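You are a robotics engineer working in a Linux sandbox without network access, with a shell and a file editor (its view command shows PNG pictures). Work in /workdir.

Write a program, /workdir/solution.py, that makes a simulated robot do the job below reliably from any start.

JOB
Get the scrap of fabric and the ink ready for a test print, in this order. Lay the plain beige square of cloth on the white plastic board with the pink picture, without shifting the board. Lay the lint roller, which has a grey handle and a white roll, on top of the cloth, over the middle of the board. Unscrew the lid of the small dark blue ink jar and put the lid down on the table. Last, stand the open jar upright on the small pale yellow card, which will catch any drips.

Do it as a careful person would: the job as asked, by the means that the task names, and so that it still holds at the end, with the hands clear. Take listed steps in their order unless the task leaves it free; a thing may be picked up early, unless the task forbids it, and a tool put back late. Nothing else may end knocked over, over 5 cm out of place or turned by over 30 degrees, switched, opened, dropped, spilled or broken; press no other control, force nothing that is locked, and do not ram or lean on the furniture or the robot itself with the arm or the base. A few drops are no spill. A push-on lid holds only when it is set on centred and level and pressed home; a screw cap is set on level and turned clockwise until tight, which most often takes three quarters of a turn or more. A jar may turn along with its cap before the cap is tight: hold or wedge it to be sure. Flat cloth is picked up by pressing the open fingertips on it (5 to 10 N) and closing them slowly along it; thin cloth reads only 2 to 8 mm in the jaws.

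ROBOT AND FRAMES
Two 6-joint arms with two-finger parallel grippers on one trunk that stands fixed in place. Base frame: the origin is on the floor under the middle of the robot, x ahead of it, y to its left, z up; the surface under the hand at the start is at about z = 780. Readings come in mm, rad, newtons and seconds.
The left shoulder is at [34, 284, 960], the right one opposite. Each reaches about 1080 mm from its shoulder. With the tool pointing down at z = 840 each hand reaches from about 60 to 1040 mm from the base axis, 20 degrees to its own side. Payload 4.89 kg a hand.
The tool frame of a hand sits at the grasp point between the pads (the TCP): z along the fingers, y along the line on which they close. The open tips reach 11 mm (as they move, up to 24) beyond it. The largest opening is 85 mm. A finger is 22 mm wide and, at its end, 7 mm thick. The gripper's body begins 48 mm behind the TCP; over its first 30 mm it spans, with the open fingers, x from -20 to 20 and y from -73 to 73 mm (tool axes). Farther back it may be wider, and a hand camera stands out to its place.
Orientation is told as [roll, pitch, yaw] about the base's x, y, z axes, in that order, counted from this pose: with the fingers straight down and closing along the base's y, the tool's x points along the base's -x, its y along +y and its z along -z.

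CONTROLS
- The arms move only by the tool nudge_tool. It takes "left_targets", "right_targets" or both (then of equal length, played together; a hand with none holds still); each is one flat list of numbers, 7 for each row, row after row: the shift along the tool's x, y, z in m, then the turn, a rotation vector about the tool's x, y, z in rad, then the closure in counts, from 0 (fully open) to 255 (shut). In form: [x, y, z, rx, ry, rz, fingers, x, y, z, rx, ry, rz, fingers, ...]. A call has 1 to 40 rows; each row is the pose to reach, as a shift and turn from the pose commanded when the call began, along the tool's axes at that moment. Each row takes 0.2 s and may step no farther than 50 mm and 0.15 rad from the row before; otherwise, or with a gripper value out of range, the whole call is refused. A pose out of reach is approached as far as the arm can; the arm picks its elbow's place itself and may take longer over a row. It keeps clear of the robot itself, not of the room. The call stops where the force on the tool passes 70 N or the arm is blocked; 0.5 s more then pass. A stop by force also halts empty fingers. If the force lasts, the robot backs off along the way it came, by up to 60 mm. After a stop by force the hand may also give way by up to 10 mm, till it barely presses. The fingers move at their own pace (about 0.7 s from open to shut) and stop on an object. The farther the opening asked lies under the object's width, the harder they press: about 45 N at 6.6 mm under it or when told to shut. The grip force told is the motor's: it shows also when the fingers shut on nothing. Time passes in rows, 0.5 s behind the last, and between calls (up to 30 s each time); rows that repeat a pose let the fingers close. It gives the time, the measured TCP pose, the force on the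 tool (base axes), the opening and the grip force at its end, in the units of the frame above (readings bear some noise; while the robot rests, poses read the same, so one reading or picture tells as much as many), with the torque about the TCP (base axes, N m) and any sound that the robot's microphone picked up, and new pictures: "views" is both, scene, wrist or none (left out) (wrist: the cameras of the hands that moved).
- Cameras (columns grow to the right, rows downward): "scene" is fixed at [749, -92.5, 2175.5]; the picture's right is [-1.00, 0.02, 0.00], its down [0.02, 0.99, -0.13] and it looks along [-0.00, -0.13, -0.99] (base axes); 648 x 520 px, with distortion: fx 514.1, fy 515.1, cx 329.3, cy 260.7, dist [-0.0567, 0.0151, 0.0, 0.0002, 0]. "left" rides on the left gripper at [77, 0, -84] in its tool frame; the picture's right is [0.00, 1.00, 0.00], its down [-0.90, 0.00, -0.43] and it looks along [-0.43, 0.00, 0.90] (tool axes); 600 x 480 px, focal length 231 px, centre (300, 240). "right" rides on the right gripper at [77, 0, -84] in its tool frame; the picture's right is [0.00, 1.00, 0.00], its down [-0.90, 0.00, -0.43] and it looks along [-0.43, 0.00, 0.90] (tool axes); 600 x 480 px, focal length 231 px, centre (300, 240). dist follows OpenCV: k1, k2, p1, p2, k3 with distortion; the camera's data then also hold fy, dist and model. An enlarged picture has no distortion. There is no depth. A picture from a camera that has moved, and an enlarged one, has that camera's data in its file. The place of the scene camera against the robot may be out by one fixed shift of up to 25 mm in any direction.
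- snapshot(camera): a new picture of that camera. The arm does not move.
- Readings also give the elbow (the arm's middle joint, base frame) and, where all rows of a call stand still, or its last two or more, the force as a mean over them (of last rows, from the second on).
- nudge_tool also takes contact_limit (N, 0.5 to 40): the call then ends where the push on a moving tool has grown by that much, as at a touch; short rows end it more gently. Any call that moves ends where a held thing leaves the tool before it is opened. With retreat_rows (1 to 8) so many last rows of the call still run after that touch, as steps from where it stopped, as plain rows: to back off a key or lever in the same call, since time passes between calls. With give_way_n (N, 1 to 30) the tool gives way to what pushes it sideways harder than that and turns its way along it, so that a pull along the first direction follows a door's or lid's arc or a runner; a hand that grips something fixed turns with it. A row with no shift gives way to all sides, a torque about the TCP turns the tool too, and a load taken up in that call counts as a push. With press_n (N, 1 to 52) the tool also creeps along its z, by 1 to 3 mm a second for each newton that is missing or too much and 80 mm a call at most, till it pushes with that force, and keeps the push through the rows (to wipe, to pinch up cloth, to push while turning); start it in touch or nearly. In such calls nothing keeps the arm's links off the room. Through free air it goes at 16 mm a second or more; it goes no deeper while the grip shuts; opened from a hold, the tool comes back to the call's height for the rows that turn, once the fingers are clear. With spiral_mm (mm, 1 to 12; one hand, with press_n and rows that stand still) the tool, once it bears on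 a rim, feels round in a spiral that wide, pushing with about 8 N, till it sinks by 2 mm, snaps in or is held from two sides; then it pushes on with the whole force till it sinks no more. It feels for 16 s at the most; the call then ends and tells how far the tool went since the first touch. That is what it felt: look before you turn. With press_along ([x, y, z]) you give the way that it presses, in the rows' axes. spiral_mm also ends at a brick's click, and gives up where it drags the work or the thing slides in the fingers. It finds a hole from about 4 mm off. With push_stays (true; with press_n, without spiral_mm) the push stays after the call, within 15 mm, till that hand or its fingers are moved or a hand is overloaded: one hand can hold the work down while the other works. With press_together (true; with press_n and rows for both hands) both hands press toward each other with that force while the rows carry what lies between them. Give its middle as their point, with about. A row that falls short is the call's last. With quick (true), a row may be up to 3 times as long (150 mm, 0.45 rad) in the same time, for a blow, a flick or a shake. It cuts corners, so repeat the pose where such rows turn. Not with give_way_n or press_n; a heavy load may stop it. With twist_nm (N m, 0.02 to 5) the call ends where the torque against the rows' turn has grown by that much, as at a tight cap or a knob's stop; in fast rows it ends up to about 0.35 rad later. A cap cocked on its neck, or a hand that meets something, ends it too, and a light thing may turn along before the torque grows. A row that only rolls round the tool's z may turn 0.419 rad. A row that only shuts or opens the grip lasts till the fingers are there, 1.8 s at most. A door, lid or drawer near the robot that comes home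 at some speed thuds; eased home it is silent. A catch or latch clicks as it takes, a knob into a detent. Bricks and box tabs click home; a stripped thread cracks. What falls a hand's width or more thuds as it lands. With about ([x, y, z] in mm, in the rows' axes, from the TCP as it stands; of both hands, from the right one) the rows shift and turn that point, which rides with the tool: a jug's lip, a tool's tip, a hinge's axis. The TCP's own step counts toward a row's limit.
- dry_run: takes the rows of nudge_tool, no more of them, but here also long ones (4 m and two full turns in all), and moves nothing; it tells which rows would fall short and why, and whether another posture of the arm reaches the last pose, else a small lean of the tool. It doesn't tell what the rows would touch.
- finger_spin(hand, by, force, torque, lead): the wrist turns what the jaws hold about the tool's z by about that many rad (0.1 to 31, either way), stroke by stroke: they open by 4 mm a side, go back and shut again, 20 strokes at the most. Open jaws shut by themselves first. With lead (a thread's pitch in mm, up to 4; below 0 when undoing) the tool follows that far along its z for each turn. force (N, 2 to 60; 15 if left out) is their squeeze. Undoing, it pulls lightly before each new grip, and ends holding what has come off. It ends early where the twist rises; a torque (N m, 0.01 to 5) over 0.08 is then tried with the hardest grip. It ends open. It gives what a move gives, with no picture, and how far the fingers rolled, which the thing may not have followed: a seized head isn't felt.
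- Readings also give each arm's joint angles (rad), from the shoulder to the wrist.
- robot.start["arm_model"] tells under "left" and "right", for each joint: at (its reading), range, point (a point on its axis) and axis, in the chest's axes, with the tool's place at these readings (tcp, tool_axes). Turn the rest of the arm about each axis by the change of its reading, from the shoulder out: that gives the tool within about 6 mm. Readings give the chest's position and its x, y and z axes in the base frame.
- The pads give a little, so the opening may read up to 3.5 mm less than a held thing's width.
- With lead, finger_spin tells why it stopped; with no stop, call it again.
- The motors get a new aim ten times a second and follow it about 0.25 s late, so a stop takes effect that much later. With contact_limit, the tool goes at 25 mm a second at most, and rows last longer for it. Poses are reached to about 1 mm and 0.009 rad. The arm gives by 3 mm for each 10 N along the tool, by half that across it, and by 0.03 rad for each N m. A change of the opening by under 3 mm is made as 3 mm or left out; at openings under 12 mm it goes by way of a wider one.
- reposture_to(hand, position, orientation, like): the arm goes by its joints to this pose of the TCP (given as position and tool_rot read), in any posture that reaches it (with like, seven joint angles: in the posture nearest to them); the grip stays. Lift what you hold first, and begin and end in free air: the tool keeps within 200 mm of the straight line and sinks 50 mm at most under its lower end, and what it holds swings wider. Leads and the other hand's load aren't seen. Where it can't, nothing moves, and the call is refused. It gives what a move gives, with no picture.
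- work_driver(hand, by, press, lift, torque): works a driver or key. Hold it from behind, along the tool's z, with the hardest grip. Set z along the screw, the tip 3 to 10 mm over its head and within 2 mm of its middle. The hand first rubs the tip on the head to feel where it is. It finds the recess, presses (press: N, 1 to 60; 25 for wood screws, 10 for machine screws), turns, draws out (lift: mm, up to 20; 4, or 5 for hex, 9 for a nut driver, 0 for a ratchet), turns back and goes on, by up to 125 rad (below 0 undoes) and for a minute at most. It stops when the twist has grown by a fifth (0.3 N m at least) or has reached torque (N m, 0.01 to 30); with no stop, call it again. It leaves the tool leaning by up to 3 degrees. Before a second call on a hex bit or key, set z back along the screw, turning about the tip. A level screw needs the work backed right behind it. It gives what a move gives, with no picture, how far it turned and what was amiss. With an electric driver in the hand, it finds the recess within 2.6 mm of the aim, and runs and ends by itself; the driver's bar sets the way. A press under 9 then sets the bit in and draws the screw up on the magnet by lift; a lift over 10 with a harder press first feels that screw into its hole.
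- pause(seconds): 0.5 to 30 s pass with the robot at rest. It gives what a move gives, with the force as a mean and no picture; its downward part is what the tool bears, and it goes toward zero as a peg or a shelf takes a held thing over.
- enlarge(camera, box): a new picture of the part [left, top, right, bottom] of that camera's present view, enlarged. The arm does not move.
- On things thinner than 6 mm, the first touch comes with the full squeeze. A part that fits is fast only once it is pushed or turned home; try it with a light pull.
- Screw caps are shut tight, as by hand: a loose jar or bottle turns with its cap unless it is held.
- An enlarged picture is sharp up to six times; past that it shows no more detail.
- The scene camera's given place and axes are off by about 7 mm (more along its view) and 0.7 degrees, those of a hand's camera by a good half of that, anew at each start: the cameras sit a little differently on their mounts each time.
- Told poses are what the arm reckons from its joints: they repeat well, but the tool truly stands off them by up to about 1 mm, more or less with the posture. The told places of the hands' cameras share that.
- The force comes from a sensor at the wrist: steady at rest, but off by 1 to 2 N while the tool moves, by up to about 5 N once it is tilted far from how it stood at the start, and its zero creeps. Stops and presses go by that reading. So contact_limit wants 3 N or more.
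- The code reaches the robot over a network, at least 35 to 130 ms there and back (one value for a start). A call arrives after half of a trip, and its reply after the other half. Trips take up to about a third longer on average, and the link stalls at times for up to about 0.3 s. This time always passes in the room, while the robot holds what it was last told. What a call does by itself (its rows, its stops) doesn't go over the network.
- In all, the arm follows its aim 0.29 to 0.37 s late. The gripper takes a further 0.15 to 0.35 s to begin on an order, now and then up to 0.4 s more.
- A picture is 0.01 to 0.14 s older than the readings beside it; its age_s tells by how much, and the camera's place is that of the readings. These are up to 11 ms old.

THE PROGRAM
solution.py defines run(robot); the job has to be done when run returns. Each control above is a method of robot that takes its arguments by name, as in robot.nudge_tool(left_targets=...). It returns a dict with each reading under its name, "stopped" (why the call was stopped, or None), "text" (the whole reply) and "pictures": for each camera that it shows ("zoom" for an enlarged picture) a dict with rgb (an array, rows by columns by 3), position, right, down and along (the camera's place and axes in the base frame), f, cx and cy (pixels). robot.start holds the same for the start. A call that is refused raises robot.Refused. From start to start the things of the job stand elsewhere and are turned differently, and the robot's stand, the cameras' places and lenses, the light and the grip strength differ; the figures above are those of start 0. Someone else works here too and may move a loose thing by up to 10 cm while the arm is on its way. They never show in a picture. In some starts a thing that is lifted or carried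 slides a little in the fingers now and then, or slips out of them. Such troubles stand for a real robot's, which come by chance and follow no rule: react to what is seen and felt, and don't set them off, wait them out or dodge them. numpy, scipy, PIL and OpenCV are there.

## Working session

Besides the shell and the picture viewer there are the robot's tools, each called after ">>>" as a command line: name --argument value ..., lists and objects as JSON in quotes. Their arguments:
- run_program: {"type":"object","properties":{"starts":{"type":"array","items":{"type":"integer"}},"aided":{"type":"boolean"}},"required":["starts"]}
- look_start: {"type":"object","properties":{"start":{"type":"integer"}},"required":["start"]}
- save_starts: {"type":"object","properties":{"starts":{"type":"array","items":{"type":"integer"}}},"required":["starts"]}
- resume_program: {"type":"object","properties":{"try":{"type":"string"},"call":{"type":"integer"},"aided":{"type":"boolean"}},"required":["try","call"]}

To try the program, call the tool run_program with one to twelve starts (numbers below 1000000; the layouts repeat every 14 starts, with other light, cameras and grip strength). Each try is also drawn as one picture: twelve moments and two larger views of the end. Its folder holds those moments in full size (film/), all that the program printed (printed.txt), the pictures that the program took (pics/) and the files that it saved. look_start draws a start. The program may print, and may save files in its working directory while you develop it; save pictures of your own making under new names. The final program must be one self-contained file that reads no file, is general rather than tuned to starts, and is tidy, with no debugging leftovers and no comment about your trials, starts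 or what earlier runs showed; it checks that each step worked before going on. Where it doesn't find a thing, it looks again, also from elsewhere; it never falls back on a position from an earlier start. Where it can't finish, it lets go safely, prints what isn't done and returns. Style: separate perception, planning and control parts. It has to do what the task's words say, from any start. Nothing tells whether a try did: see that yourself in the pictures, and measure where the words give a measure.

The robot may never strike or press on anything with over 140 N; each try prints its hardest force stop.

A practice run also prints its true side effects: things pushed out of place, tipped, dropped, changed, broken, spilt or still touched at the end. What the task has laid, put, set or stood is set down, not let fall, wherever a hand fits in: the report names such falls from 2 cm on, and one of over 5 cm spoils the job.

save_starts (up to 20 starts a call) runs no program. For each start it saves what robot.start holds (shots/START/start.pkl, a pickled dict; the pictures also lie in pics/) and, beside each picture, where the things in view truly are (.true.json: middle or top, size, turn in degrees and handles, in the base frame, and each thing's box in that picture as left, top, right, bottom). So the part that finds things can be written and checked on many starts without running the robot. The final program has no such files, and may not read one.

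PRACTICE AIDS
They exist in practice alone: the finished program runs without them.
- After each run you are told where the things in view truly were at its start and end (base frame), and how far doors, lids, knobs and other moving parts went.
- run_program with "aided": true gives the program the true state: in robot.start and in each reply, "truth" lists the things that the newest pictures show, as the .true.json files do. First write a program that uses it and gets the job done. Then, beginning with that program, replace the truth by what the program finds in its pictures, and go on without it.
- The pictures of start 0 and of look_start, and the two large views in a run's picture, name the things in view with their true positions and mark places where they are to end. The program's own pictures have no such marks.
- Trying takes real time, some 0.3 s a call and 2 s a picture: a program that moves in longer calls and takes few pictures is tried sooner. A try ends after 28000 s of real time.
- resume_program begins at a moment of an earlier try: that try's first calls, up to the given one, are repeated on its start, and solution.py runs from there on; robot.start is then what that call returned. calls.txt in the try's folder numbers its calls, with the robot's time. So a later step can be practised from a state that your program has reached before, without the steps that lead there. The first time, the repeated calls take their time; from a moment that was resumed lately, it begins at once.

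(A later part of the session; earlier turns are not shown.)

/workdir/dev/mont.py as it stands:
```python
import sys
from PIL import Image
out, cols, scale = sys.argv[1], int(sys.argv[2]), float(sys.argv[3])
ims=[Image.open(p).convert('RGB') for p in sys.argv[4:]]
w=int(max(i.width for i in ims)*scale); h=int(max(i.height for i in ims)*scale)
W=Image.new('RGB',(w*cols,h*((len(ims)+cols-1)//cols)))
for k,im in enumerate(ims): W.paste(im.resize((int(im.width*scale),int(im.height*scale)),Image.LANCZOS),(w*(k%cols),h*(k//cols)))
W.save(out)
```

```bash
cd /workdir/dev && cat p2_planning.py p3_control.py
```

```text
# ---------------------------------------------------------------- planning

YAW_RANGE = 125 * DEG
TRAVEL_Z = TABLE_Z + 160.0
HOVER = 100.0
LOW_CARRY, HIGH_CARRY = 18.0, 115.0
PARKED = {"left": Pose(np.array([400.0, 600.0, 1020.0])), "right": Pose(np.array([400.0, -680.0, 1020.0]))}

PINCH_OPENING, PINCH_INSET, PINCH_SPAN = 50.0, 45.0, CLOTH_SIDE - 62.0
HANGING_LENGTH = CLOTH_SIDE - PINCH_INSET - PINCH_OPENING / 2
HANGING_Z = TABLE_Z + HANGING_LENGTH + 28.0

JAR_GRIP_Z = TABLE_Z + 50.0
HOLDER_YAW, HOLDER_PITCH, HOLDER_Z = 80 * DEG, 75 * DEG, TABLE_Z + 35.0
LID_GRIP_Z = TABLE_Z + JAR_HEIGHT - LID_HEIGHT + 20.0


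def cheapest(options, failure):
    """The plan of the cheapest (cost, plan) option."""
    options = list(options)
    if not options:
        raise Setback(failure)
    return min(options, key=lambda option: option[0])[1]


def distances_to_line(points, start, end):
    start, span = np.asarray(start)[:2], np.subtract(end, start)[:2]
    shares = np.clip((points - start) @ span / max(span @ span, 1e-6), 0, 1)
    return np.linalg.norm(points - start - shares[:, None] * span, axis=1)


def gap_to_line(points, start, end):
    return distances_to_line(points, start, end).min(initial=np.inf)


def outside_board(points, board, margin=20.0):
    own = (points - board.centre[:2]) @ turn(UP * board.yaw)[:2, :2]
    return points[np.any(np.abs(own) > np.array(BOARD_SIZE) / 2 + margin, axis=1)]


def roller_ends(roller):
    return [roller.centre + side * ROLLER_LENGTH / 2 * heading(roller.yaw) for side in (-1, 1)]


def camera_pose(model, target, distance):
    """A pose from which the hand's camera sees `target` clear of the fingers."""
    outward = bearing(target - model.base)
    for lean in np.arange(0, 60, 10) * DEG:
        pose = Pose(above(target, TABLE_Z), np.clip(outward, -60 * DEG, 60 * DEG), -lean)
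        sight = pose.axes @ [-np.sin(6 * DEG), 0.0, np.cos(6 * DEG)]
        pose = pose.shifted(-distance * sight - pose.axes @ CAMERA_MOUNT)
        pose = pose.at_height(max(pose.point[2], TRAVEL_Z))
        if model.reaches(pose):
            return pose
    return None


def carry_height(obstacles, lines_from, lines_to, room):
    """How far to lift a thing, given as a line, so that it passes all obstacles by `room` or goes over them."""
    lines = np.linspace(lines_from, lines_to, 25)
    return LOW_CARRY if all(gap_to_line(obstacles, *line) > room for line in lines) else HIGH_CARRY


def free_spot(occupied, region, wanted, room, keep_off=()):
    """The spot of `region` (a square) that is nearest to `wanted` and has `room` round it."""
    steps = np.linspace(-1, 1, 21) * (CLOTH_SIDE / 2 - 55.0)
    spots = np.array([region.centre + a * heading(region.yaw) + b * heading(region.yaw + np.pi / 2)
                      for a, b in product(steps, steps)])
    lack = np.array([max(0.0, room - gap_to_line(occupied, spot, spot)) for spot in spots])
    for start, end, gap in keep_off:
        lack += np.maximum(0.0, gap - distances_to_line(spots[:, :2], start, end))
    return spots[np.argmin(np.linalg.norm(spots - above(wanted, 0.0), axis=1) + 20 * lack)]


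@dataclass(frozen=True)
class ClothHold:
    """Where two hands hold one edge of the cloth: the point between their fingertips, and the way the edge faces."""
    middle: np.ndarray
    facing: float
    leans: tuple = (0.0, 0.0)
    span: float = PINCH_SPAN

    def pose(self, hand):
        side = 1 if hand == "left" else -1
        tips = self.middle + side * self.span / 2 * heading(self.facing + np.pi / 2)
        return Pose(tips, self.facing - np.pi / 2, -self.leans[HANDS.index(hand)]).backed(FINGERTIP)

    def poses(self):
        return {hand: self.pose(hand) for hand in HANDS}

    def moved(self, forward, z):
        return replace(self, middle=above(self.middle + forward * heading(self.facing), z))

    def in_reach(self, models):
        return all(models[hand].reaches(pose) and abs(pose.yaw) < np.pi for hand, pose in self.poses().items())


def edge_facings(yaw):
    """The ways in which those edges of a square face that two hands can take side by side."""
    facings = wrap(yaw + np.arange(4) * np.pi / 2)
    return facings[np.abs(facings) < 75 * DEG]


def lean_pairs():
    return product(np.array([0, 8, 16, 24, -8, -16]) * DEG, repeat=2)


def plan_pinch(models, cloth):
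    """The hold with which the cloth is taken up by its far edge."""
    def options():
        for facing, leans in product(edge_facings(cloth.yaw), lean_pairs()):
            hold = ClothHold(cloth.centre, facing, leans).moved(CLOTH_SIDE / 2 - PINCH_INSET, TABLE_Z)
            if all(stage.in_reach(models) for stage in (hold, hold.moved(0, TABLE_Z + HOVER), lifted(hold))):
                yield abs(facing) + 4 * np.abs(leans).sum(), hold
    return cheapest(options(), "the cloth is out of reach")


def fit_pinch_to_edges(hold, pictures):
    """Move the two pinches to where each hand's picture shows its corner of the cloth."""
    forward, tips = heading(hold.facing), []
    for hand, side in zip(HANDS, (1, -1)):
        outward, margin = side * heading(hold.facing + np.pi / 2), (CLOTH_SIDE - PINCH_SPAN) / 2
        tip = hold.middle + hold.span / 2 * outward
        tips.append(tip + forward * cloth_edge(pictures[hand], tip + PINCH_INSET * forward, forward)
                    + outward * cloth_edge(pictures[hand], tip + margin * outward, outward))
    across = tips[0] - tips[1]
    return replace(hold, middle=np.mean(tips, axis=0), facing=bearing(across) - np.pi / 2, span=np.linalg.norm(across))


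def lifted(hold):
    return hold.moved(-HANGING_LENGTH / 2, HANGING_Z)


def draping(hold):
    """The holds that unroll the hanging cloth, given one over the middle of where it is to lie.

    The hands come down from ahead at the end, so that the short flap beyond the pinch turns outward.
    """
    last = HANGING_LENGTH - CLOTH_SIDE / 2
    return (hold.moved(-CLOTH_SIDE / 2 - 12, HANGING_Z), hold.moved(last + 7, TABLE_Z + 33),
            hold.moved(last + 1, TABLE_Z + 10))


def plan_laying(models, board, span):
    """The hold over the middle of the place where the cloth is to lie, square to the board."""
    def options():
        for facing, shift, leans in product(edge_facings(board.yaw), (0, -15, 15, -30, 30), lean_pairs()):
            hold = ClothHold(board.centre + shift * heading(board.yaw), facing, leans, span)
            cost = abs(facing) + 4 * np.abs(leans).sum() + abs(shift) / 25
            yield cost, hold
    for _, hold in sorted(options(), key=lambda option: option[0]):
        first, _, last = stages = draping(hold)
        if all(stage.in_reach(models) for stage in (*stages, last.moved(30, TABLE_Z + 60))):
            return hold
    raise Setback("the board is out of reach")


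@dataclass(frozen=True)
class Transfer:
    """A pick and the matching place of one hand."""
    hand: str
    pick: Pose
    place: Pose


def workable(model, pose):
    return abs(pose.yaw) < YAW_RANGE and model.reaches(pose, pose.backed(HOVER))


def finger_crowding(pose, obstacles):
    """A cost for obstacles close to the open fingers."""
    out = 60 * pose.axes[:, 1]
    return max(0.0, 45.0 - gap_to_line(obstacles, pose.point - out, pose.point + out)) / 10


def plan_roller(models, roller, target, obstacles):
    """Take the roller by its handle if that is in reach, else by the roll, and keep it level."""
    grips = {-28.0: 0.0, -50.0: 0.3, -75.0: 0.8, 30.0: 1.2, 55.0: 1.2, 82.0: 1.6}

    def options():
        for hand, (grip, grip_cost), flip, lean, side in product(
                HANDS, grips.items(), (0, np.pi), np.array([0, 10, 20, 28, 35, -10]) * DEG, np.array([0, -12, 12]) * DEG):
            point = above(roller.centre + grip * heading(roller.yaw), TABLE_Z + ROLL_RADIUS + 4 + 45 * abs(side))
            pick = Pose(point, wrap(roller.yaw + flip), -lean, side)
            if not workable(models[hand], pick):
                continue
            for swing in np.array([0, -30, 30, -60, 60, -90, 90]) * DEG:
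                centre = above(target + (grip - 12) * heading(roller.yaw + swing), point[2] + BOARD_THICKNESS + 1)
                place = replace(pick, point=centre, yaw=pick.yaw + swing)
                if workable(models[hand], place):
                    cost = grip_cost + 2 * abs(lean) + 5 * abs(side) + abs(swing) + 0.1 * abs(pick.yaw)
                    yield cost + finger_crowding(pick, obstacles) + 0.5 * (hand == "left"), Transfer(hand, pick, place)
                    break
    return cheapest(options(), "the roller is out of reach")


def plan_upright(models, start, goal, z, obstacles, place_yaw=None):
    """Take a round, standing thing from above and set it down upright, with the jaws at `place_yaw` if given."""
    yaws = np.arange(-90, 91, 15) * DEG

    def options():
        for hand, lean in product(HANDS, np.array([0, 8, 16, 24]) * DEG):
            picks, places = ([pose for pose in (Pose(above(point, z), yaw, -lean) for yaw in choices)
                              if workable(models[hand], pose)]
                             for point, choices in ((start, yaws), (goal, yaws if place_yaw is None else [place_yaw])))
            picks, places = ([(finger_crowding(pose, obstacles) + 0.2 * abs(pose.yaw), pose) for pose in poses]
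                             for poses in (picks, places))
            for (pick_cost, pick), (place_cost, place) in product(picks, places):
                cost = pick_cost + place_cost + 8 * lean + 0.3 * abs(pick.yaw - place.yaw)
                yield cost + 0.1 * (hand == "left"), Transfer(hand, pick, place)
    return cheapest(options(), "it is out of reach")


def holder_pose(centre):
    """The left hand's hold on the jar's body: nearly level, so that the lid stays free from above."""
    return Pose(above(centre, HOLDER_Z), HOLDER_YAW, HOLDER_PITCH).backed(6.0)


# ----------------------------------------------------------------- control

class Arms:
    """Moves, grips and pictures, in terms of poses in the base frame."""
    ROWS_A_CALL = 40

    def __init__(self, robot, models):
        self.robot = robot
        self.models = models
        self.reply = robot.start
        self.opening = {hand: OPEN for hand in HANDS}

    def pose(self, hand):
        return Pose.read(self.reply, hand)

    def width(self, hand):
        return self.reply[f"{hand}_width"]

    def lifting_force(self, hand):
        return self.reply.get(f"{hand}_mean force", self.reply[f"{hand}_ft_force"])[2]

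    def picture(self, camera):
        reply = self.robot.snapshot(camera=camera)
        return Picture(camera, {**self.reply, **reply}, self.models)

    def play(self, tracks, **options):
        """Play one list of (pose, opening) for each hand, and tell why it stopped early, if it did."""
        count = max(map(len, tracks.values()))
        tracks = {hand: track + track[-1:] * (count - len(track)) for hand, track in tracks.items()}
        for first in range(0, count, self.ROWS_A_CALL):
            parts = {hand: track[first:first + self.ROWS_A_CALL] for hand, track in tracks.items()}
            targets = {f"{hand}_targets": self._rows(hand, part) for hand, part in parts.items()}
            self.reply = self.robot.nudge_tool(**targets, **options)
            self.opening.update({hand: part[-1][1] for hand, part in parts.items()})
            if self.reply["stopped"]:
                return self.reply["stopped"]
        return None

    def _rows(self, hand, track):
        origin = self.pose(hand)
        into_tool = origin.axes.T
        return [float(value) for pose, opening in track for value in (
            *into_tool @ (pose.point - origin.point) / 1000,
            *Rotation.from_matrix(into_tool @ pose.axes).as_rotvec(),
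            255 * np.clip(1 - opening / OPEN, 0, 1))]

    def move(self, routes, step=40.0, opening=None, smooth=False, rest=0, **options):
        """Move hands through their lists of poses; lists of equal length keep time with each other."""
        routes = {hand: [self.pose(hand), *route] for hand, route in routes.items()}
        tracks = {hand: [] for hand in routes}
        for leg in range(max(map(len, routes.values())) - 1):
            legs = {hand: route[leg:leg + 2] for hand, route in routes.items() if len(route) > leg + 1}
            rows = max(max(np.linalg.norm(b.point - a.point) / step,
                           (abs(b.yaw - a.yaw) + abs(b.pitch - a.pitch) + abs(b.roll - a.roll)) / 0.13)
                       for a, b in legs.values())
            shares = np.linspace(0, 1, int(rows * (np.pi / 2 if smooth else 1)) + 2)[1:]
            if smooth:
                shares = (1 - np.cos(np.pi * shares)) / 2
            for hand, (a, b) in legs.items():
                tracks[hand] += [(a.toward(b, share), self.opening[hand] if opening is None else opening)
                                 for share in shares]
        return self.play({hand: track + track[-1:] * rest for hand, track in tracks.items()}, **options)

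    def go(self, routes, **options):
        """A move that nothing should stop."""
        stopped = self.move(routes, **options)
        if stopped:
            raise Setback(stopped)

    def travel(self, goals, opening=OPEN):
        """Take empty hands to their goals, over everything that stands on the table."""
        routes = {}
        for hand, goal in goals.items():
            here = self.pose(hand)
            if flat_distance(here.point, goal.point) < 25 and abs(here.yaw - goal.yaw) < 0.3:
                routes[hand] = [goal]
            else:
                routes[hand] = [self._raised(hand, here), self._raised(hand, goal), goal]
        self.go(routes, step=46.0, opening=opening)

    def _raised(self, hand, pose):
        """The pose at travelling height, drawn in toward the shoulder if it is out of reach there."""
        pose = pose.at_height(max(pose.point[2], TRAVEL_Z))
        model = self.models[hand]
        excess = model.posture(pose)[0] - model.length + model.STRETCH_MARGIN
        return pose.shifted(-max(excess, 0.0) * heading(bearing(pose.point - model.base)))

    def park(self, *hands):
        goals = {hand: PARKED[hand] for hand in hands
                 if np.linalg.norm(self.pose(hand).point - PARKED[hand].point) > 30}
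        if goals:
            self.travel(goals)

    def set_jaws(self, hands, *openings, **options):
        self.play({hand: [(self.pose(hand), opening) for opening in openings] for hand in hands}, **options)

    def reach_in(self, goals, limit=6.0):
        """Go slowly to where open jaws are to close; touching anything on the way is a setback."""
        if self.move({hand: [goal] for hand, goal in goals.items()}, step=6.0, contact_limit=limit):
            raise Setback("the fingers touched something on their way in")

    def grip(self, hand, least, most):
        self.set_jaws([hand], SHUT)
        if not least < self.width(hand) < most:
            raise Setback(f"the {hand} hand closed to {self.width(hand):.0f} mm")

    def touch_down(self, hand, depth):
        """Lower what the hand holds until the table bears it, and tell whether it does."""
        goal = self.pose(hand).shifted(-depth * UP)
        return bool(self.move({hand: [goal]}, step=2.5, contact_limit=4.0))

    def release(self, hand, opening):
        """Open the jaws gently and draw the fingers out."""
        self.set_jaws([hand], min(self.width(hand) + 6, opening), opening)
        self.move({hand: [self.pose(hand).backed(HOVER)]}, step=25.0)
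```

```bash
cd /workdir/dev && cat p4_job.py dbg.py util.py
```

```text
# ----------------------------------------------------------------- the job

class Lookout:
    """Keeps track of where the things are, and looks again, from elsewhere, when one is not there."""
    VIEW_DISTANCE = {"cloth": 470.0, "board": 470.0, "card": 340.0, "roller": 320.0, "jar": 300.0, "lid": 300.0}
    SEARCH_SPOTS = [np.array([x, y, 0.0]) for x, y in product((550.0, 900.0), (-330.0, -50.0, 230.0))]

    def __init__(self, arms):
        self.arms = arms
        self.places = {}
        self.pictures = []

    def forget_pictures(self):
        self.pictures = []

    def take(self, camera):
        self.pictures.append(self.arms.picture(camera))
        return self.pictures[-1]

    def overview(self):
        self.arms.park(*HANDS)
        return self.take("scene")

    def take_stock(self, names):
        scene = self.overview()
        for name in names:
            self.places[name] = find(name, [scene])

    def look_at(self, point, distance):
        """A picture of this point from the hand that gets over it best, or None if neither does."""
        poses = {hand: camera_pose(self.arms.models[hand], point, distance) for hand in HANDS}
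        costs = {hand: 1000 * abs(pose.pitch) + flat_distance(pose.point, self.arms.pose(hand).point)
                 for hand, pose in poses.items() if pose}
        if not costs:
            return None
        hand = min(costs, key=costs.get)
        self.arms.park(*(other for other in HANDS if other != hand))
        self.arms.travel({hand: poses[hand]})
        return self.take(hand)

    def locate(self, name):
        """The thing's place, from a close picture that shows it well."""
        ruled_out = [self.places["jar"].centre] if name == "lid" else []
        for guess in self._guesses(name, ruled_out):
            thing = self._close_look(name, guess, ruled_out)
            if thing:
                self.places[name] = thing
                return thing
            ruled_out.append(guess)
        raise Setback(f"the {name} was not found")

    def _guesses(self, name, ruled_out):
        if self.places.get(name):
            yield self.places[name].centre
        scene = self.overview()
        for _ in range(2):
            thing = find(name, [scene], ruled_out=ruled_out)
            if thing:
                yield thing.centre
        for spot in self.SEARCH_SPOTS:
            picture = self.look_at(spot, 450.0)
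            thing = picture and find(name, [picture], spot, 300.0, ruled_out)
            if thing:
                yield thing.centre

    def _close_look(self, name, guess, ruled_out):
        thing = None
        for _ in range(3):
            picture = self.look_at(guess, self.VIEW_DISTANCE[name])
            thing = picture and find(name, [picture], guess, 150.0, ruled_out)
            if not thing or flat_distance(thing.centre, guess) < 50:
                break
            guess = thing.centre
        return thing

    def confirm(self, name, cameras):
        """Look once more from where the hands are; it is a setback if the thing is no longer in its place."""
        before = self.places[name]
        thing = find(name, [self.take(camera) for camera in cameras], before.centre, 130.0)
        self.places[name] = thing or before
        period = SHAPES[name].period
        turned = thing and period and abs(wrap(thing.yaw - before.yaw, period)) > 8 * DEG
        if not thing or turned or flat_distance(thing.centre, before.centre) > 22:
            raise Setback(f"the {name} is no longer where it was")
        return thing

    def obstacles(self, but=None, classes=("solid",)):
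        """Points of all that may stand up from the table, leaving out the named thing."""
        points = patches(self.pictures or [self.take("scene")], classes)
        if "bright" not in classes:
            points = outside_board(points, self.places["board"])
        if self.places["roller"] and but != "roller":
            points = np.vstack([points, np.linspace(*roller_ends(self.places["roller"]), 12)[:, :2]])
        if but:
            thing = self.places[but]
            line = roller_ends(thing) if but == "roller" else (thing.centre, thing.centre)
            points = points[distances_to_line(points, *line) > (40.0 if but == "roller" else 72.0)]
        return points


class Job:
    """The steps of the job. Each begins by looking, so that it can be begun again after a setback."""
    ATTEMPTS = 6

    def __init__(self, robot):
        self.robot = robot
        self.models = {hand: ArmModel(robot.start, hand) for hand in HANDS}
        self.arms = Arms(robot, self.models)
        self.lookout = Lookout(self.arms)
        self.cleared_area = None
        self.lid_is_down = False

    def run(self):
        steps = [("lay the cloth on the board", self.cloth_is_laid, self.lay_cloth),
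                 ("lay the roller on the cloth", self.roller_is_laid, self.lay_roller),
                 ("unscrew the lid and put it down", self.lid_is_off, self.take_lid_off),
                 ("stand the jar on the card", self.jar_is_on_card, self.stand_jar_on_card)]
        self.lookout.take_stock(("cloth", "board", "roller", "jar", "card"))
        while steps and self.accomplish(*steps[0]):
            print("done:", steps.pop(0)[0])
        self.arms.park(*HANDS)
        for name, _, _ in steps:
            print("NOT done:", name)

    def accomplish(self, name, is_done, act):
        for attempt in range(self.ATTEMPTS + 1):
            try:
                self.lookout.forget_pictures()
                if is_done():
                    return True
                if attempt < self.ATTEMPTS:
                    act()
            except (Setback, self.robot.Refused) as setback:
                print(f"setback ({name}): {setback}")
                self.let_go()
        return False

    def let_go(self):
        """Set down whatever the hands hold, open them and draw them back."""
        arms = self.arms
        for hand in reversed(HANDS):
            pose = arms.pose(hand)
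            if arms.opening[hand] == SHUT and arms.width(hand) > 1.2:
                arms.touch_down(hand, pose.point[2] - TABLE_Z - FINGERTIP + 4)
            if arms.pose(hand).point[2] < TRAVEL_Z - 30 or arms.opening[hand] == SHUT:
                arms.release(hand, min(OPEN, max(arms.width(hand) + 25, PINCH_OPENING)))

    # The cloth

    def cloth_is_laid(self):
        board, cloth = self.lookout.locate("board"), self.lookout.locate("cloth")
        self.cleared_area = self.cleared_area or cloth
        along, across, _ = np.abs((cloth.centre - board.centre) @ turn(UP * board.yaw))
        return along < 55 and across < 30 and abs(wrap(cloth.yaw - board.yaw, np.pi / 2)) < 15 * DEG

    def lay_cloth(self):
        arms, lookout = self.arms, self.lookout
        obstacles = lookout.obstacles()
        hold = self.pinch_cloth()
        raised = lifted(hold)
        self.carry_cloth([raised], 32.0)
        for _ in range(3):
            target = plan_laying(self.models, lookout.places["board"], hold.span)
            self.carry_cloth([draping(target)[0]], 32.0)
            raised = target
            try:
                lookout.confirm("board", HANDS)
                break
            except Setback as setback:
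                print(f"{setback}; aiming anew")
        _, ahead, down = draping(target)
        self.carry_cloth([ahead], 18.0, smooth=False)
        self.carry_cloth([down], 5.0, smooth=False)
        self.spread_and_release(down)
        lookout.places["cloth"] = Thing(target.middle, target.facing)

    def pinch_cloth(self):
        arms, lookout = self.arms, self.lookout
        hold = plan_pinch(self.models, lookout.places["cloth"])
        arms.travel(hold.moved(0, TABLE_Z + HOVER).poses(), PINCH_OPENING)
        lookout.confirm("cloth", HANDS)
        hold = fit_pinch_to_edges(hold, dict(zip(HANDS, lookout.pictures[-2:])))
        arms.go({hand: [pose] for hand, pose in hold.moved(0, TABLE_Z + 30).poses().items()})
        arms.reach_in(hold.moved(0, TABLE_Z + 6).poses())
        arms.set_jaws(HANDS, *[PINCH_OPENING] * 5, press_n=7.0)
        arms.set_jaws(HANDS, *np.linspace(PINCH_OPENING, 14.0, 8)[1:], SHUT, press_n=7.0)
        self.check_cloth_is_held()
        self.carry_cloth([hold.moved(-5, TABLE_Z + 30)], 10.0, smooth=False)
        return hold

    def check_cloth_is_held(self):
        if not all(1.2 < self.arms.width(hand) < 12 for hand in HANDS):
            raise Setback("the cloth is not in both hands")

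    def carry_cloth(self, holds, step, smooth=True):
        self.arms.go({hand: [hold.pose(hand) for hold in holds] for hand in HANDS}, step=step, smooth=smooth)
        self.check_cloth_is_held()

    def spread_and_release(self, hold):
        """Undo the pinch: the inner fingers stay put while the outer ones stroke the fold flat."""
        arms = self.arms
        arms.set_jaws(HANDS, *[SHUT] * 4, press_n=3.0)
        forward = heading(hold.facing)
        arms.play({hand: [(arms.pose(hand).shifted(0.58 * opening * forward), opening)
                          for opening in np.linspace(14.0, 56.0, 6)] for hand in HANDS}, press_n=3.0)
        arms.go({hand: [arms.pose(hand).shifted(50 * UP)] for hand in HANDS}, step=15.0)

    # Things that one hand moves

    def pick_up(self, name, transfer, opening, widths):
        """Grip a thing, with a last look from just above it."""
        arms, lookout, hand = self.arms, self.lookout, transfer.hand
        arms.park(*(other for other in HANDS if other != hand))
        before = lookout.places[name]
        arms.travel({hand: transfer.pick.backed(HOVER)}, opening)
        thing = lookout.confirm(name, [hand])
        pick = transfer.pick.shifted(thing.centre - before.centre)
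        arms.go({hand: [pick.backed(70.0)]})
        arms.reach_in({hand: pick})
        arms.grip(hand, *widths)

    def carry(self, name, transfer, height):
        """Lift what the hand holds, take it over its place and set it down there."""
        arms, hand = self.arms, transfer.hand
        width, start, over = arms.width(hand), arms.pose(hand), transfer.place.shifted(height * UP)
        try:
            for goal, step in ((start.shifted(height * UP), 12.0), (over, 30.0), (transfer.place.shifted(LOW_CARRY * UP), 20.0)):
                if np.linalg.norm(goal.point - arms.pose(hand).point) > 4:
                    arms.go({hand: [goal]}, step=step, smooth=True)
                if arms.width(hand) < width - 8:
                    raise Setback(f"the {name} left the fingers")
            arms.touch_down(hand, LOW_CARRY + 8)
        finally:
            thing = self.lookout.places[name]
            swing = arms.pose(hand).yaw - start.yaw
            centre = arms.pose(hand).point + turn(UP * swing) @ (thing.centre - start.point)
            self.lookout.places[name] = Thing(above(centre, 0.0), thing.yaw + swing)
        arms.release(hand, min(OPEN, width + 28))

    # The roller

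    def roller_is_laid(self):
        board, roller = self.lookout.locate("board"), self.lookout.locate("roller")
        return flat_distance(roller.centre, board.centre) < 35

    def lay_roller(self):
        lookout = self.lookout
        roller, obstacles = lookout.places["roller"], lookout.obstacles(but="roller")
        transfer = plan_roller(self.models, roller, lookout.places["board"].centre, obstacles)
        laid = Thing(lookout.places["board"].centre, roller.yaw + transfer.place.yaw - transfer.pick.yaw)
        height = carry_height(obstacles, roller_ends(roller), roller_ends(laid), ROLL_RADIUS + 10)
        self.pick_up("roller", transfer, 78.0, (12.0, 60.0))
        self.carry("roller", transfer, height)

    # The jar and its lid

    def move_jar(self, goal, place_yaw=None):
        jar, obstacles = self.lookout.places["jar"], self.lookout.obstacles(but="jar")
        transfer = plan_upright(self.models, jar.centre, goal, JAR_GRIP_Z, obstacles, place_yaw)
        height = carry_height(obstacles, [jar.centre] * 2, [goal] * 2, JAR_RADIUS + 30)
        self.pick_up("jar", transfer, OPEN, (55.0, 68.0))
        self.carry("jar", transfer, height)

    def lid_is_off(self):
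        lookout = self.lookout
        jar = lookout.locate("jar")
        self.jar_open = jar_is_open(lookout.pictures[-1], jar)
        return self.jar_open and bool(lookout.locate("lid")) and self.lid_is_down

    def take_lid_off(self):
        lookout, area = self.lookout, self.cleared_area
        lookout.look_at(area.centre, 400.0)
        occupied = lookout.obstacles(but="jar", classes=("solid", "bright"))
        if self.jar_open:
            spot = lookout.places["jar"].centre
        else:
            spot = free_spot(occupied, area, area.centre + [30.0, -30.0, 0.0], 90.0)
        card = lookout.places["card"].centre if lookout.places["card"] else spot
        lid_spot = free_spot(occupied, area, spot + [-90.0, -70.0, 0.0], 55.0, [(spot, card, 110.0)])
        self.move_jar(spot, HOLDER_YAW - np.pi / 2)
        self.hold_jar(spot)
        self.unscrew()
        self.put_lid_down(lid_spot)

    def hold_jar(self, spot):
        arms, hold = self.arms, holder_pose(spot)
        arms.travel({"right": Pose(above(spot - 60 * heading(HOLDER_YAW), TRAVEL_Z + 30), HOLDER_YAW)})
        arms.travel({"left": hold.backed(HOVER).at_height(TRAVEL_Z)})
        arms.go({"left": [hold.backed(HOVER), hold.backed(60.0)]}, step=25.0)
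        self.lookout.confirm("jar", ["right"])
        arms.reach_in({"left": hold}, limit=8.0)
        arms.grip("left", 55.0, 68.0)
        self.lookout.places["jar"] = Thing(spot)

    def unscrew(self):
        """Turn the lid in short strokes, which keep clear of the other hand, until a light pull meets nothing."""
        arms, stroke, rise, loose = self.arms, 60 * DEG, 0.5, 2 * LID_RADIUS + 14
        seat = Pose(above(self.lookout.places["jar"].centre, LID_GRIP_Z), HOLDER_YAW - stroke / 2)
        arms.go({"right": [seat.at_height(TRAVEL_Z), seat.backed(25.0)]}, opening=loose)
        arms.reach_in({"right": seat})
        for count in range(16):
            arms.grip("right", 46.0, 58.0)
            turned = replace(seat, yaw=seat.yaw + stroke).shifted(rise * UP)
            arms.go({"right": [turned]})
            if count >= 2 and self.lid_comes_away():
                return
            arms.set_jaws(["right"], loose)
            seat = seat.shifted(rise * UP) if count < 6 else seat
            arms.go({"right": [seat]})
        raise Setback("the lid does not come off")

    def lid_comes_away(self):
        arms = self.arms
        before, pose = arms.lifting_force("right"), arms.pose("right")
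        stopped = arms.move({"right": [pose.shifted(5 * UP)]}, step=1.5, rest=2, contact_limit=9.0)
        if not stopped and before - arms.lifting_force("right") < 3.0:
            return True
        arms.move({"right": [arms.pose("right").shifted(-4 * UP)]})
        return False

    def put_lid_down(self, spot):
        arms = self.arms
        clear = arms.pose("right").at_height(LID_GRIP_Z + LID_HEIGHT + 10)
        arms.go({"right": [clear]}, step=6.0)
        over = replace(clear, point=above(spot, clear.point[2]))
        self.lookout.places["lid"] = Thing(spot)
        arms.go({"right": [over, over.at_height(TABLE_Z + FINGERTIP + 12)]}, step=25.0, smooth=True)
        if arms.width("right") < 40:
            raise Setback("the lid left the fingers")
        arms.touch_down("right", 18.0)
        arms.release("right", 2 * LID_RADIUS + 18)
        self.lid_is_down = True
        arms.release("left", OPEN)

    def jar_is_on_card(self):
        card, jar = self.lookout.locate("card"), self.lookout.locate("jar")
        own = np.abs((jar.centre - card.centre) @ turn(UP * card.yaw))[:2]
        return bool(np.all(own < np.array(CARD_SIZE) / 2 - JAR_RADIUS - 3))

    def stand_jar_on_card(self):
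        self.move_jar(self.lookout.places["card"].centre)


def run(robot):
    Job(robot).run()


# ---- development shim
import pickle, traceback
class _Spy:
    def __init__(s, r): s.r = r; s.start = r.start; s.Refused = r.Refused; s.n = 0; s.log = open('log.txt', 'w'); s.truth = {}; s.pics = []; s.last = r.start
    def __getattr__(s, k):
        def f(**kw):
            s.n += 1
            rep = getattr(s.r, k)(**kw)
            for t in rep.get('truth') or []: s.truth[t['name']] = t
            who = [fr.name for fr in traceback.extract_stack()[:-1] if fr.name not in ('play', 'move', 'go', 'run', 'accomplish', '<module>', '<listcomp>')][-3:]
            if k == 'snapshot':
                s.pics.append((s.n, kw['camera'], {**s.last, **rep}))
                print(s.n, 'snap', kw['camera'], '/'.join(who), file=s.log)
            else:
                s.last = rep
                o = {a: b for a, b in kw.items() if 'targets' not in a}
                line = f"{s.n} t={rep['clock']} {'/'.join(who)} {o or ''}"
                for h in HANDS:
                    if h + '_targets' in kw:
                        line += f" |{h[0]} {rep[h+'_position']} rpy{np.degrees(rep[h+'_tool_rot']).round().astype(int).tolist()} F{rep[h+'_ft_force']} w{rep[h+'_width']} g{rep[h+'_gripper_force']}"
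                extra = [l for l in rep['text'].split('\n') if not l.startswith(('left_', 'right_', 'clock', 'chest'))]
                print(line, extra or '', file=s.log)
            s.log.flush()
            return rep
        return f
_find = find
_TN = {'cloth': 'calico square', 'board': 'plastic board', 'card': 'swatch card', 'roller': 'lint roller', 'jar': 'ink jar', 'lid': 'ink jar lid'}
def find(name, pictures, *a, **k):
    t = _find(name, pictures, *a, **k); T = _spy.truth.get(_TN[name])
    print('      find', name, [p.camera for p in pictures], t and (t.centre[:2].round(1).tolist(), round(float(np.degrees(t.yaw)), 1), round(t.fit, 2), round(t.seen, 2)), T and ('TRUE', T['centre'], T.get('yaw'), T.get('tilt'), T.get('lies_open')), file=_spy.log)
    return t
def run(robot):
    global _spy
    _spy = _Spy(robot)
    try: Job(_spy).run()
    finally:
        for n, c, rep in _spy.pics:
            p = rep['pictures'][c]; rep['pictures'] = {c: {**p, 'rgb': cv2.imencode('.png', p['rgb'])[1]}}
        pickle.dump((robot.start['arm_model'], _spy.pics), open('pics.pkl', 'wb'))
import pickle, json, numpy as np, cv2
np.set_printoptions(precision=2, suppress=True, linewidth=200)
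def load(i):
    s=pickle.load(open(f'/workdir/shots/{i}/start.pkl','rb')); T={}
    for c in ['left','right','scene']:
        for t in json.load(open(f'/workdir/shots/{i}/pics/000_{c}.true.json'))['things']: T[t['name']]=t
    return s,T
def proj(p,P):
    d=np.asarray(P,float)-p['position']; z=d@p['along']; x=d@p['right']/z; y=d@p['down']/z
    if 'dist' in p:
        k1,k2,p1,p2,k3=p['dist']; r=x*x+y*y; g=1+k1*r+k2*r*r+k3*r**3
        x,y=x*g+2*p1*x*y+p2*(r+2*x*x), y*g+p1*(r+2*y*y)+2*p2*x*y
    return np.stack([p['cx']+p['f']*x,p['cy']+p.get('fy',p['f'])*y],-1)
```

```bash
cd /workdir && ls runs/010_start3 runs/010_start3/* | head -80; cat shots/3/pics/000_scene.true.json | head -c 3500
```

```text
runs/010_start3/calls.txt
runs/010_start3/film.png
runs/010_start3/log.txt
runs/010_start3/pics.pkl
runs/010_start3/printed.txt
runs/010_start3/solution.py

runs/010_start3:
calls.txt
film
film.png
log.txt
pics
pics.pkl
printed.txt
solution.py

runs/010_start3/film:
00_0s.png
01_13s.png
02_32s.png
03_46s.png
04_56s.png
05_68s.png
06_91s.png
07_103s.png
08_118s.png
09_134s.png
10_157s.png
11_173s.png

runs/010_start3/pics:
000_left.json
000_left.png
000_right.json
000_right.png
000_scene.json
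000_scene.png
002_scene.json
002_scene.png
005_right.json
005_right.png
009_left.json
009_left.png
012_left.json
012_left.png
013_right.json
013_right.png
024_left.json
024_left.png
025_right.json
025_right.png
036_right.json
036_right.png
039_right.json
039_right.png
041_right.json
041_right.png
043_right.json
043_right.png
046_right.json
046_right.png
051_right.json
051_right.png
053_right.json
053_right.png
056_right.json
056_right.png
058_right.json
058_right.png
064_right.json
064_right.png
066_right.json
066_right.png
069_right.json
069_right.png
074_right.json
074_right.png
076_right.json
076_right.png
{"time_s": 0.0, "things": [{"name": "calico square", "centre": [551.0, 259.0, 781.0], "corners": [[697.0, 106.0, 781.0], [699.0, 409.0, 781.0], [396.0, 418.0, 781.0], [394.0, 115.0, 781.0]], "top_z": 782.0, "own_corners": [[396.0, 418.0, 781.0], [394.0, 115.0, 781.0], [697.0, 106.0, 781.0], [699.0, 409.0, 781.0]], "lies_open": 1.0, "box": [418, 254, 562, 397]}, {"name": "plastic board", "centre": [560.0, -162.0, 781.0], "size": [287.0, 408.0, 2.0], "yaw": -91.0, "tilt": 0, "foot_top_z": [780.0, 782.0], "box": [299, 166, 454, 314]}, {"name": "lint roller", "centre": [1072.0, -136.0, 806.0], "size": [217.0, 51.0, 51.0], "yaw": 153.0, "tilt": 0, "foot_top_z": [780.0, 831.0], "handles": [[1122.0, -162.0, 806.0]], "box": [230, 342, 308, 384]}, {"name": "ink jar", "centre": [760.0, 69.0, 819.0], "size": [62.0, 62.0, 78.0], "yaw": -90.0, "tilt": 0, "foot_top_z": [780.0, 858.0], "box": [385, 319, 408, 343]}, {"name": "side table", "top": [854.0, -111.0, 780.0], "size": [1182.0, 908.0], "yaw": -90.0}, {"name": "swatch card", "centre": [823.0, 220.0, 781.0], "size": [150.0, 105.0, 2.0], "yaw": -119.0, "tilt": 0, "foot_top_z": [780.0, 781.0], "box": [394, 353, 450, 418]}, {"name":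 "ink jar lid", "centre": [760.0, 69.0, 854.0], "size": [53.0, 52.0, 14.0], "yaw": -90.0, "tilt": 0, "foot_top_z": [847.0, 861.0], "box": [389, 319, 408, 338]}, {"name": "stained rag", "centre": [686.0, -597.0, 788.0], "corners": [[863.0, -640.0, 781.0], [757.0, -429.0, 782.0], [508.0, -538.0, 781.0], [603.0, -758.0, 781.0]], "top_z": 806.0, "own_corners": [[508.0, -538.0, 781.0], [603.0, -758.0, 781.0], [863.0, -640.0, 781.0], [757.0, -429.0, 782.0]], "lies_open": 0.71, "box": [202, 135, 300, 227]}, {"name": "mixing cup", "centre": [916.0, 380.0, 828.0], "size": [84.0, 80.0, 95.0], "yaw": -90.0, "tilt": 0, "foot_top_z": [780.0, 875.0], "box": [434, 436, 472, 472]}]}
```

View /workdir/start0/pics/000_scene.png

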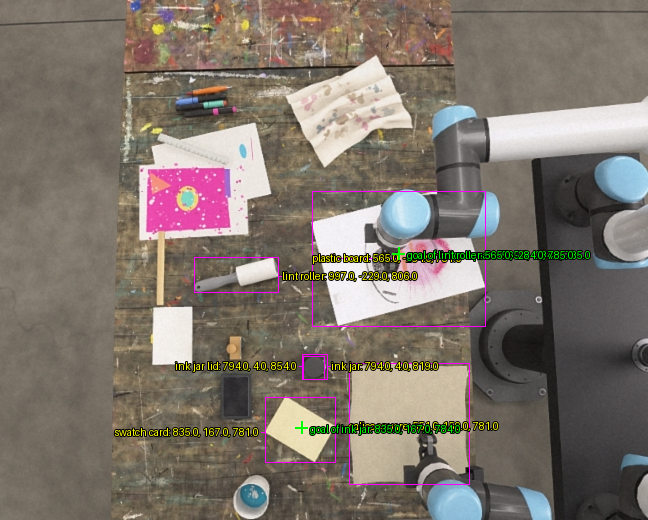

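```bash
cd /workdir && grep -v "joints allow" runs/010_start3/log.txt | cut -c1-330 | sed -n 1,75p; python3 dev/mont.py tmp/m.png 3 0.8 runs/010_start3/pics/0{24_left,25_right,36_right,39_right,41_right,43_right}.png
```

```text
2 snap scene overview/take/picture
      find cloth ['scene'] ([545.5, 263.5], -1.6, 0.92, 1.0) ('TRUE', [551.0, 259.0, 781.0], None, None, 1.0)
      find board ['scene'] ([557.2, -158.8], -0.0, 0.94, 1.0) ('TRUE', [560.0, -162.0, 781.0], -91.0, 0, None)
      find roller ['scene'] ([1069.2, -129.4], 154.2, 0.75, 1.0) ('TRUE', [1072.0, -136.0, 806.0], 153.0, 0, None)
      find jar ['scene'] ([762.2, 75.5], 0.0, 0.77, 1.0) ('TRUE', [760.0, 69.0, 819.0], -90.0, 0, None)
      find card ['scene'] ([820.2, 228.2], 60.8, 0.92, 1.0) ('TRUE', [823.0, 220.0, 781.0], -119.0, 0, None)
4 snap right look_at/take/picture
      find board ['right'] ([562.3, -169.7], -0.8, 0.92, 0.99) ('TRUE', [560.0, -162.0, 781.0], -91.0, 0, None)
7 snap left look_at/take/picture
      find cloth ['left'] ([549.0, 261.0], -2.4, 0.86, 1.0) ('TRUE', [551.0, 259.0, 781.0], None, None, 1.0)
9 snap left confirm/take/picture
10 snap right confirm/take/picture
      find cloth ['left', 'right'] ([546.5, 260.5], 86.6, 0.9, 0.94) ('TRUE', [551.0, 259.0, 781.0], None, None, 1.0)
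18 snap left confirm/take/picture
19 snap right confirm/take/picture
      find board ['left', 'right'] ([559.5, -158.5], -0.8, 0.6, 0.95) ('TRUE', [560.0, -162.0, 781.0], -91.0, 0, None)
27 snap right look_at/take/picture
      find board ['right'] ([562.7, -169.3], -0.8, 0.9, 0.37) ('TRUE', [560.0, -162.0, 781.0], -91.0, 0, None)
29 snap right look_at/take/picture
      find cloth ['right'] ([559.8, -182.2], 3.2, 0.65, 1.0) ('TRUE', [572.0, -175.0, 785.0], None, None, 0.92)
31 snap right look_at/take/picture
      find board ['right'] ([561.8, -170.2], -0.8, 0.89, 0.37) ('TRUE', [560.0, -162.0, 781.0], -91.0, 0, None)
33 snap right look_at/take/picture
      find roller ['right'] ([1072.1, -141.1], 152.4, 0.81, 1.0) ('TRUE', [1072.0, -136.0, 806.0], 153.0, 0, None)
35 snap right confirm/take/picture
      find roller ['right'] ([1135.5, -35.0], 104.2, 0.69, 0.66) ('TRUE', [1072.0, -136.0, 806.0], 153.0, 0, None)
39 snap right look_at/take/picture
      find board ['right'] ([561.0, -169.0], -0.8, 0.87, 0.38) ('TRUE', [560.0, -162.0, 781.0], -91.0, 0, None)
41 snap right look_at/take/picture
      find roller ['right'] ([1076.6, -144.6], 152.4, 0.82, 0.93) ('TRUE', [1072.0, -136.0, 806.0], 153.0, 0, None)
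43 snap right look_at/take/picture
      find roller ['right'] ([1071.6, -140.5], 152.4, 0.8, 1.0) ('TRUE', [1072.0, -136.0, 806.0], 153.0, 0, None)
45 snap right confirm/take/picture
      find roller ['right'] ([1108.0, -163.7], 151.6, 0.77, 0.68) ('TRUE', [1072.0, -136.0, 806.0], 153.0, 0, None)
49 snap right look_at/take/picture
      find board ['right'] ([562.2, -169.8], -0.8, 0.89, 0.37) ('TRUE', [560.0, -162.0, 781.0], -91.0, 0, None)
51 snap right look_at/take/picture
      find roller ['right'] ([1071.6, -139.5], 152.4, 0.7, 1.0) ('TRUE', [1072.0, -136.0, 806.0], 153.0, 0, None)
53 snap right confirm/take/picture
      find roller ['right'] ([1109.1, -163.8], 151.6, 0.79, 0.68) ('TRUE', [1072.0, -136.0, 806.0], 153.0, 0, None)
57 snap right look_at/take/picture
      find board ['right'] ([561.3, -168.7], -0.8, 0.87, 0.38) ('TRUE', [560.0, -162.0, 781.0], -91.0, 0, None)
59 snap right look_at/take/picture
      find roller ['right'] ([1071.5, -140.6], 147.6, 0.71, 1.0) ('TRUE', [1072.0, -136.0, 806.0], 153.0, 0, None)
61 snap right confirm/take/picture
      find roller ['right'] ([1098.9, -156.0], 152.4, 0.75, 0.85) ('TRUE', [1072.0, -136.0, 806.0], 153.0, 0, None)
65 snap right look_at/take/picture
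      find board ['right'] ([562.5, -169.5], -0.8, 0.88, 0.38) ('TRUE', [560.0, -162.0, 781.0], -91.0, 0, None)
67 snap right look_at/take/picture
      find roller ['right'] ([1069.2, -139.6], 152.4, 0.82, 1.0) ('TRUE', [1072.0, -136.0, 806.0], 153.0, 0, None)
69 snap right confirm/take/picture
      find roller ['right'] ([1109.0, -162.7], 152.4, 0.8, 0.68) ('TRUE', [1072.0, -136.0, 806.0], 153.0, 0, None)
73 snap right look_at/take/picture
      find board ['right'] ([561.7, -170.3], -0.8, 0.89, 0.37) ('TRUE', [560.0, -162.0, 781.0], -91.0, 0, None)
75 snap right look_at/take/picture
      find roller ['right'] ([1071.4, -140.7], 152.4, 0.7, 1.0) ('TRUE', [1072.0, -136.0, 806.0], 153.0, 0, None)
77 snap right confirm/take/picture
      find roller ['right'] ([1112.3, -165.0], 152.4, 0.77, 0.68) ('TRUE', [1072.0, -136.0, 806.0], 153.0, 0, None)
81 snap right look_at/take/picture
      find board ['right'] ([560.9, -169.1], -0.8, 0.88, 0.38) ('TRUE', [560.0, -162.0, 781.0], -91.0, 0, None)
83 snap right look_at/take/picture
      find roller ['right'] ([1071.4, -139.7], 152.4, 0.7, 1.0) ('TRUE', [1072.0, -136.0, 806.0], 153.0, 0, None)
```

View /workdir/tmp/m.png

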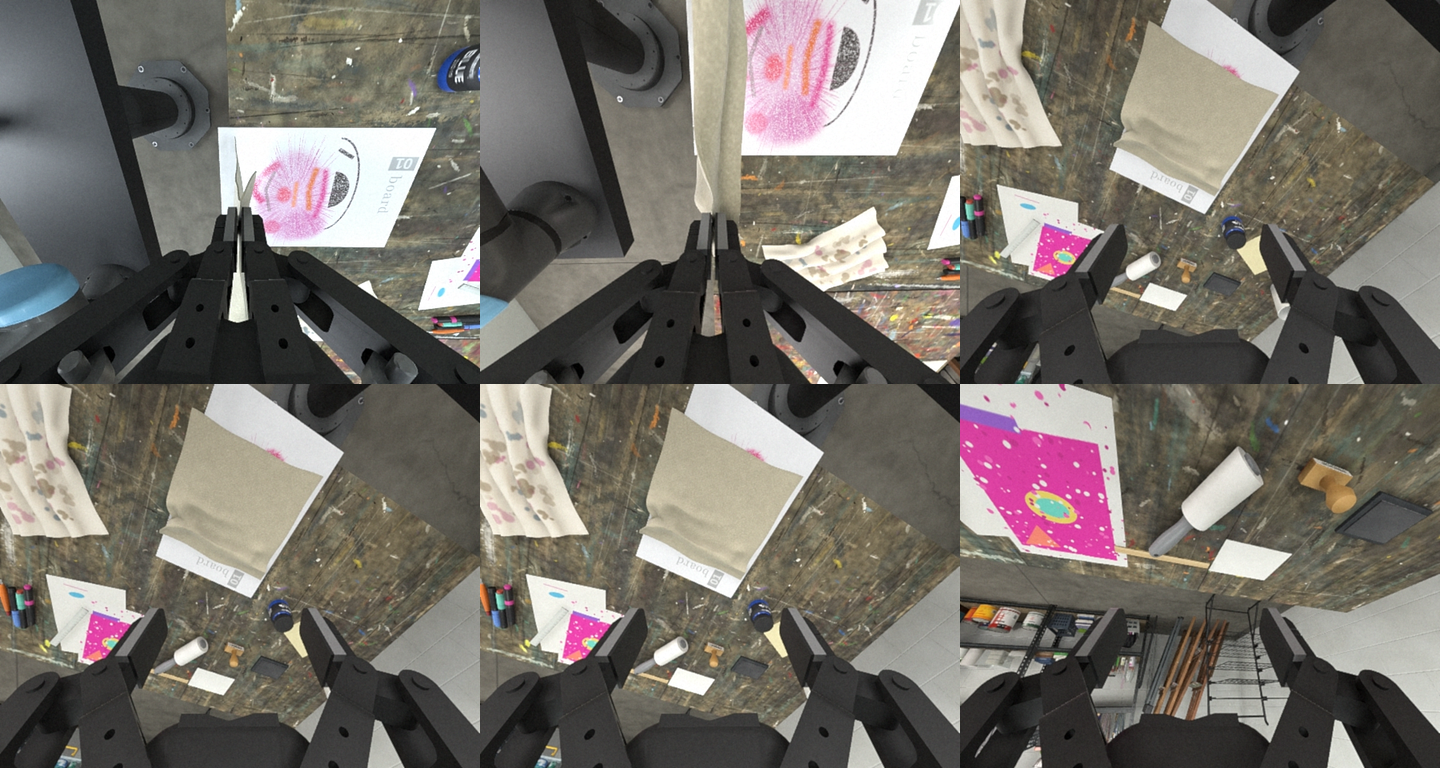

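```bash
cd /workdir && python3 dev/mont.py tmp/m.png 2 1.0 runs/010_start3/pics/0{46_right,56_right,66_right,76_right}.png; sed -n 1,50p runs/010_start3/calls.txt | cut -c1-200; sed -n 1,60p runs/010_start3/log.txt | sed 's/\[.*joints allow.*//' | cut -c1-330 | grep -v find
```

```text
1 3.3 s nudge_tool
2 3.4 s snapshot
3 12.6 s nudge_tool
4 12.7 s snapshot
5 16.9 s nudge_tool
6 19.8 s nudge_tool
7 19.9 s snapshot
8 25.7 s nudge_tool
9 25.8 s snapshot
10 25.9 s snapshot
11 28.1 s nudge_tool
12 29.9 s nudge_tool
13 31.6 s nudge_tool
14 35.9 s nudge_tool
15 37.3 s nudge_tool
16 40.6 s nudge_tool
17 46.0 s nudge_tool
18 46.0 s snapshot
19 46.2 s snapshot
20 51.1 s nudge_tool
21 52.8 s nudge_tool
22 54.4 s nudge_tool
23 56.3 s nudge_tool
24 57.8 s nudge_tool
25 62.3 s nudge_tool
26 66.8 s nudge_tool
27 66.9 s snapshot
28 68.2 s nudge_tool
29 68.2 s snapshot
30 69.3 s nudge_tool
31 69.5 s snapshot
32 73.0 s nudge_tool
33 73.1 s snapshot
34 77.2 s nudge_tool
35 77.3 s snapshot
36 79.6 s nudge_tool
37 81.1 s nudge_tool
38 84.7 s nudge_tool
39 84.8 s snapshot
40 88.5 s nudge_tool
41 88.6 s snapshot
42 91.2 s nudge_tool
43 91.3 s snapshot
44 95.0 s nudge_tool
45 95.1 s snapshot
46 97.3 s nudge_tool
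47 99.0 s nudge_tool
48 102.8 s nudge_tool
49 102.8 s snapshot
50 106.3 s nudge_tool
1 t=3.3 overview/park/travel  |l 
2 snap scene overview/take/picture
3 t=12.6 _close_look/look_at/travel  |r 
4 snap right look_at/take/picture
5 t=16.9 look_at/park/travel  |r 
6 t=19.8 _close_look/look_at/travel  |l 
7 snap left look_at/take/picture
8 t=25.7 lay_cloth/pinch_cloth/travel  |l 
9 snap left confirm/take/picture
10 snap right confirm/take/picture
11 t=28.1 _run_code/lay_cloth/pinch_cloth  |l 
12 t=29.9 lay_cloth/pinch_cloth/reach_in {'contact_limit': 6.0} |l 
13 t=31.6 lay_cloth/pinch_cloth/set_jaws {'press_n': 7.0} |l 
14 t=35.9 lay_cloth/pinch_cloth/set_jaws {'press_n': 7.0} |l 
15 t=37.3 lay_cloth/pinch_cloth/carry_cloth  |l 
16 t=40.6 _run_code/lay_cloth/carry_cloth  |l 
17 t=46.0 _run_code/lay_cloth/carry_cloth  |l 
18 snap left confirm/take/picture
19 snap right confirm/take/picture
20 t=51.1 _run_code/lay_cloth/carry_cloth  |l 
21 t=52.8 _run_code/lay_cloth/carry_cloth  |l 
22 t=54.4 lay_cloth/spread_and_release/set_jaws {'press_n': 3.0} |l 
23 t=56.3 _run_code/lay_cloth/spread_and_release {'press_n': 3.0} |l 
24 t=57.8 _run_code/lay_cloth/spread_and_release  |l 
25 t=62.3 look_at/park/travel  |l 
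26 t=66.8 _close_look/look_at/travel  |r 
27 snap right look_at/take/picture
28 t=68.2 _close_look/look_at/travel  |r 
29 snap right look_at/take/picture
30 t=69.3 _close_look/look_at/travel  |r 
31 snap right look_at/take/picture
32 t=73.0 _close_look/look_at/travel  |r 
33 snap right look_at/take/picture
34 t=77.2 lay_roller/pick_up/travel  |r 
35 snap right confirm/take/picture
36 t=79.6 let_go/release/set_jaws  |r 
37 t=81.1 _run_code/let_go/release  |r 
38 t=84.7 _close_look/look_at/travel  |r 
39 snap right look_at/take/picture
40 t=88.5 _close_look/look_at/travel  |r 
41 snap right look_at/take/picture
42 t=91.2 _close_look/look_at/travel  |r 
43 snap right look_at/take/picture
```

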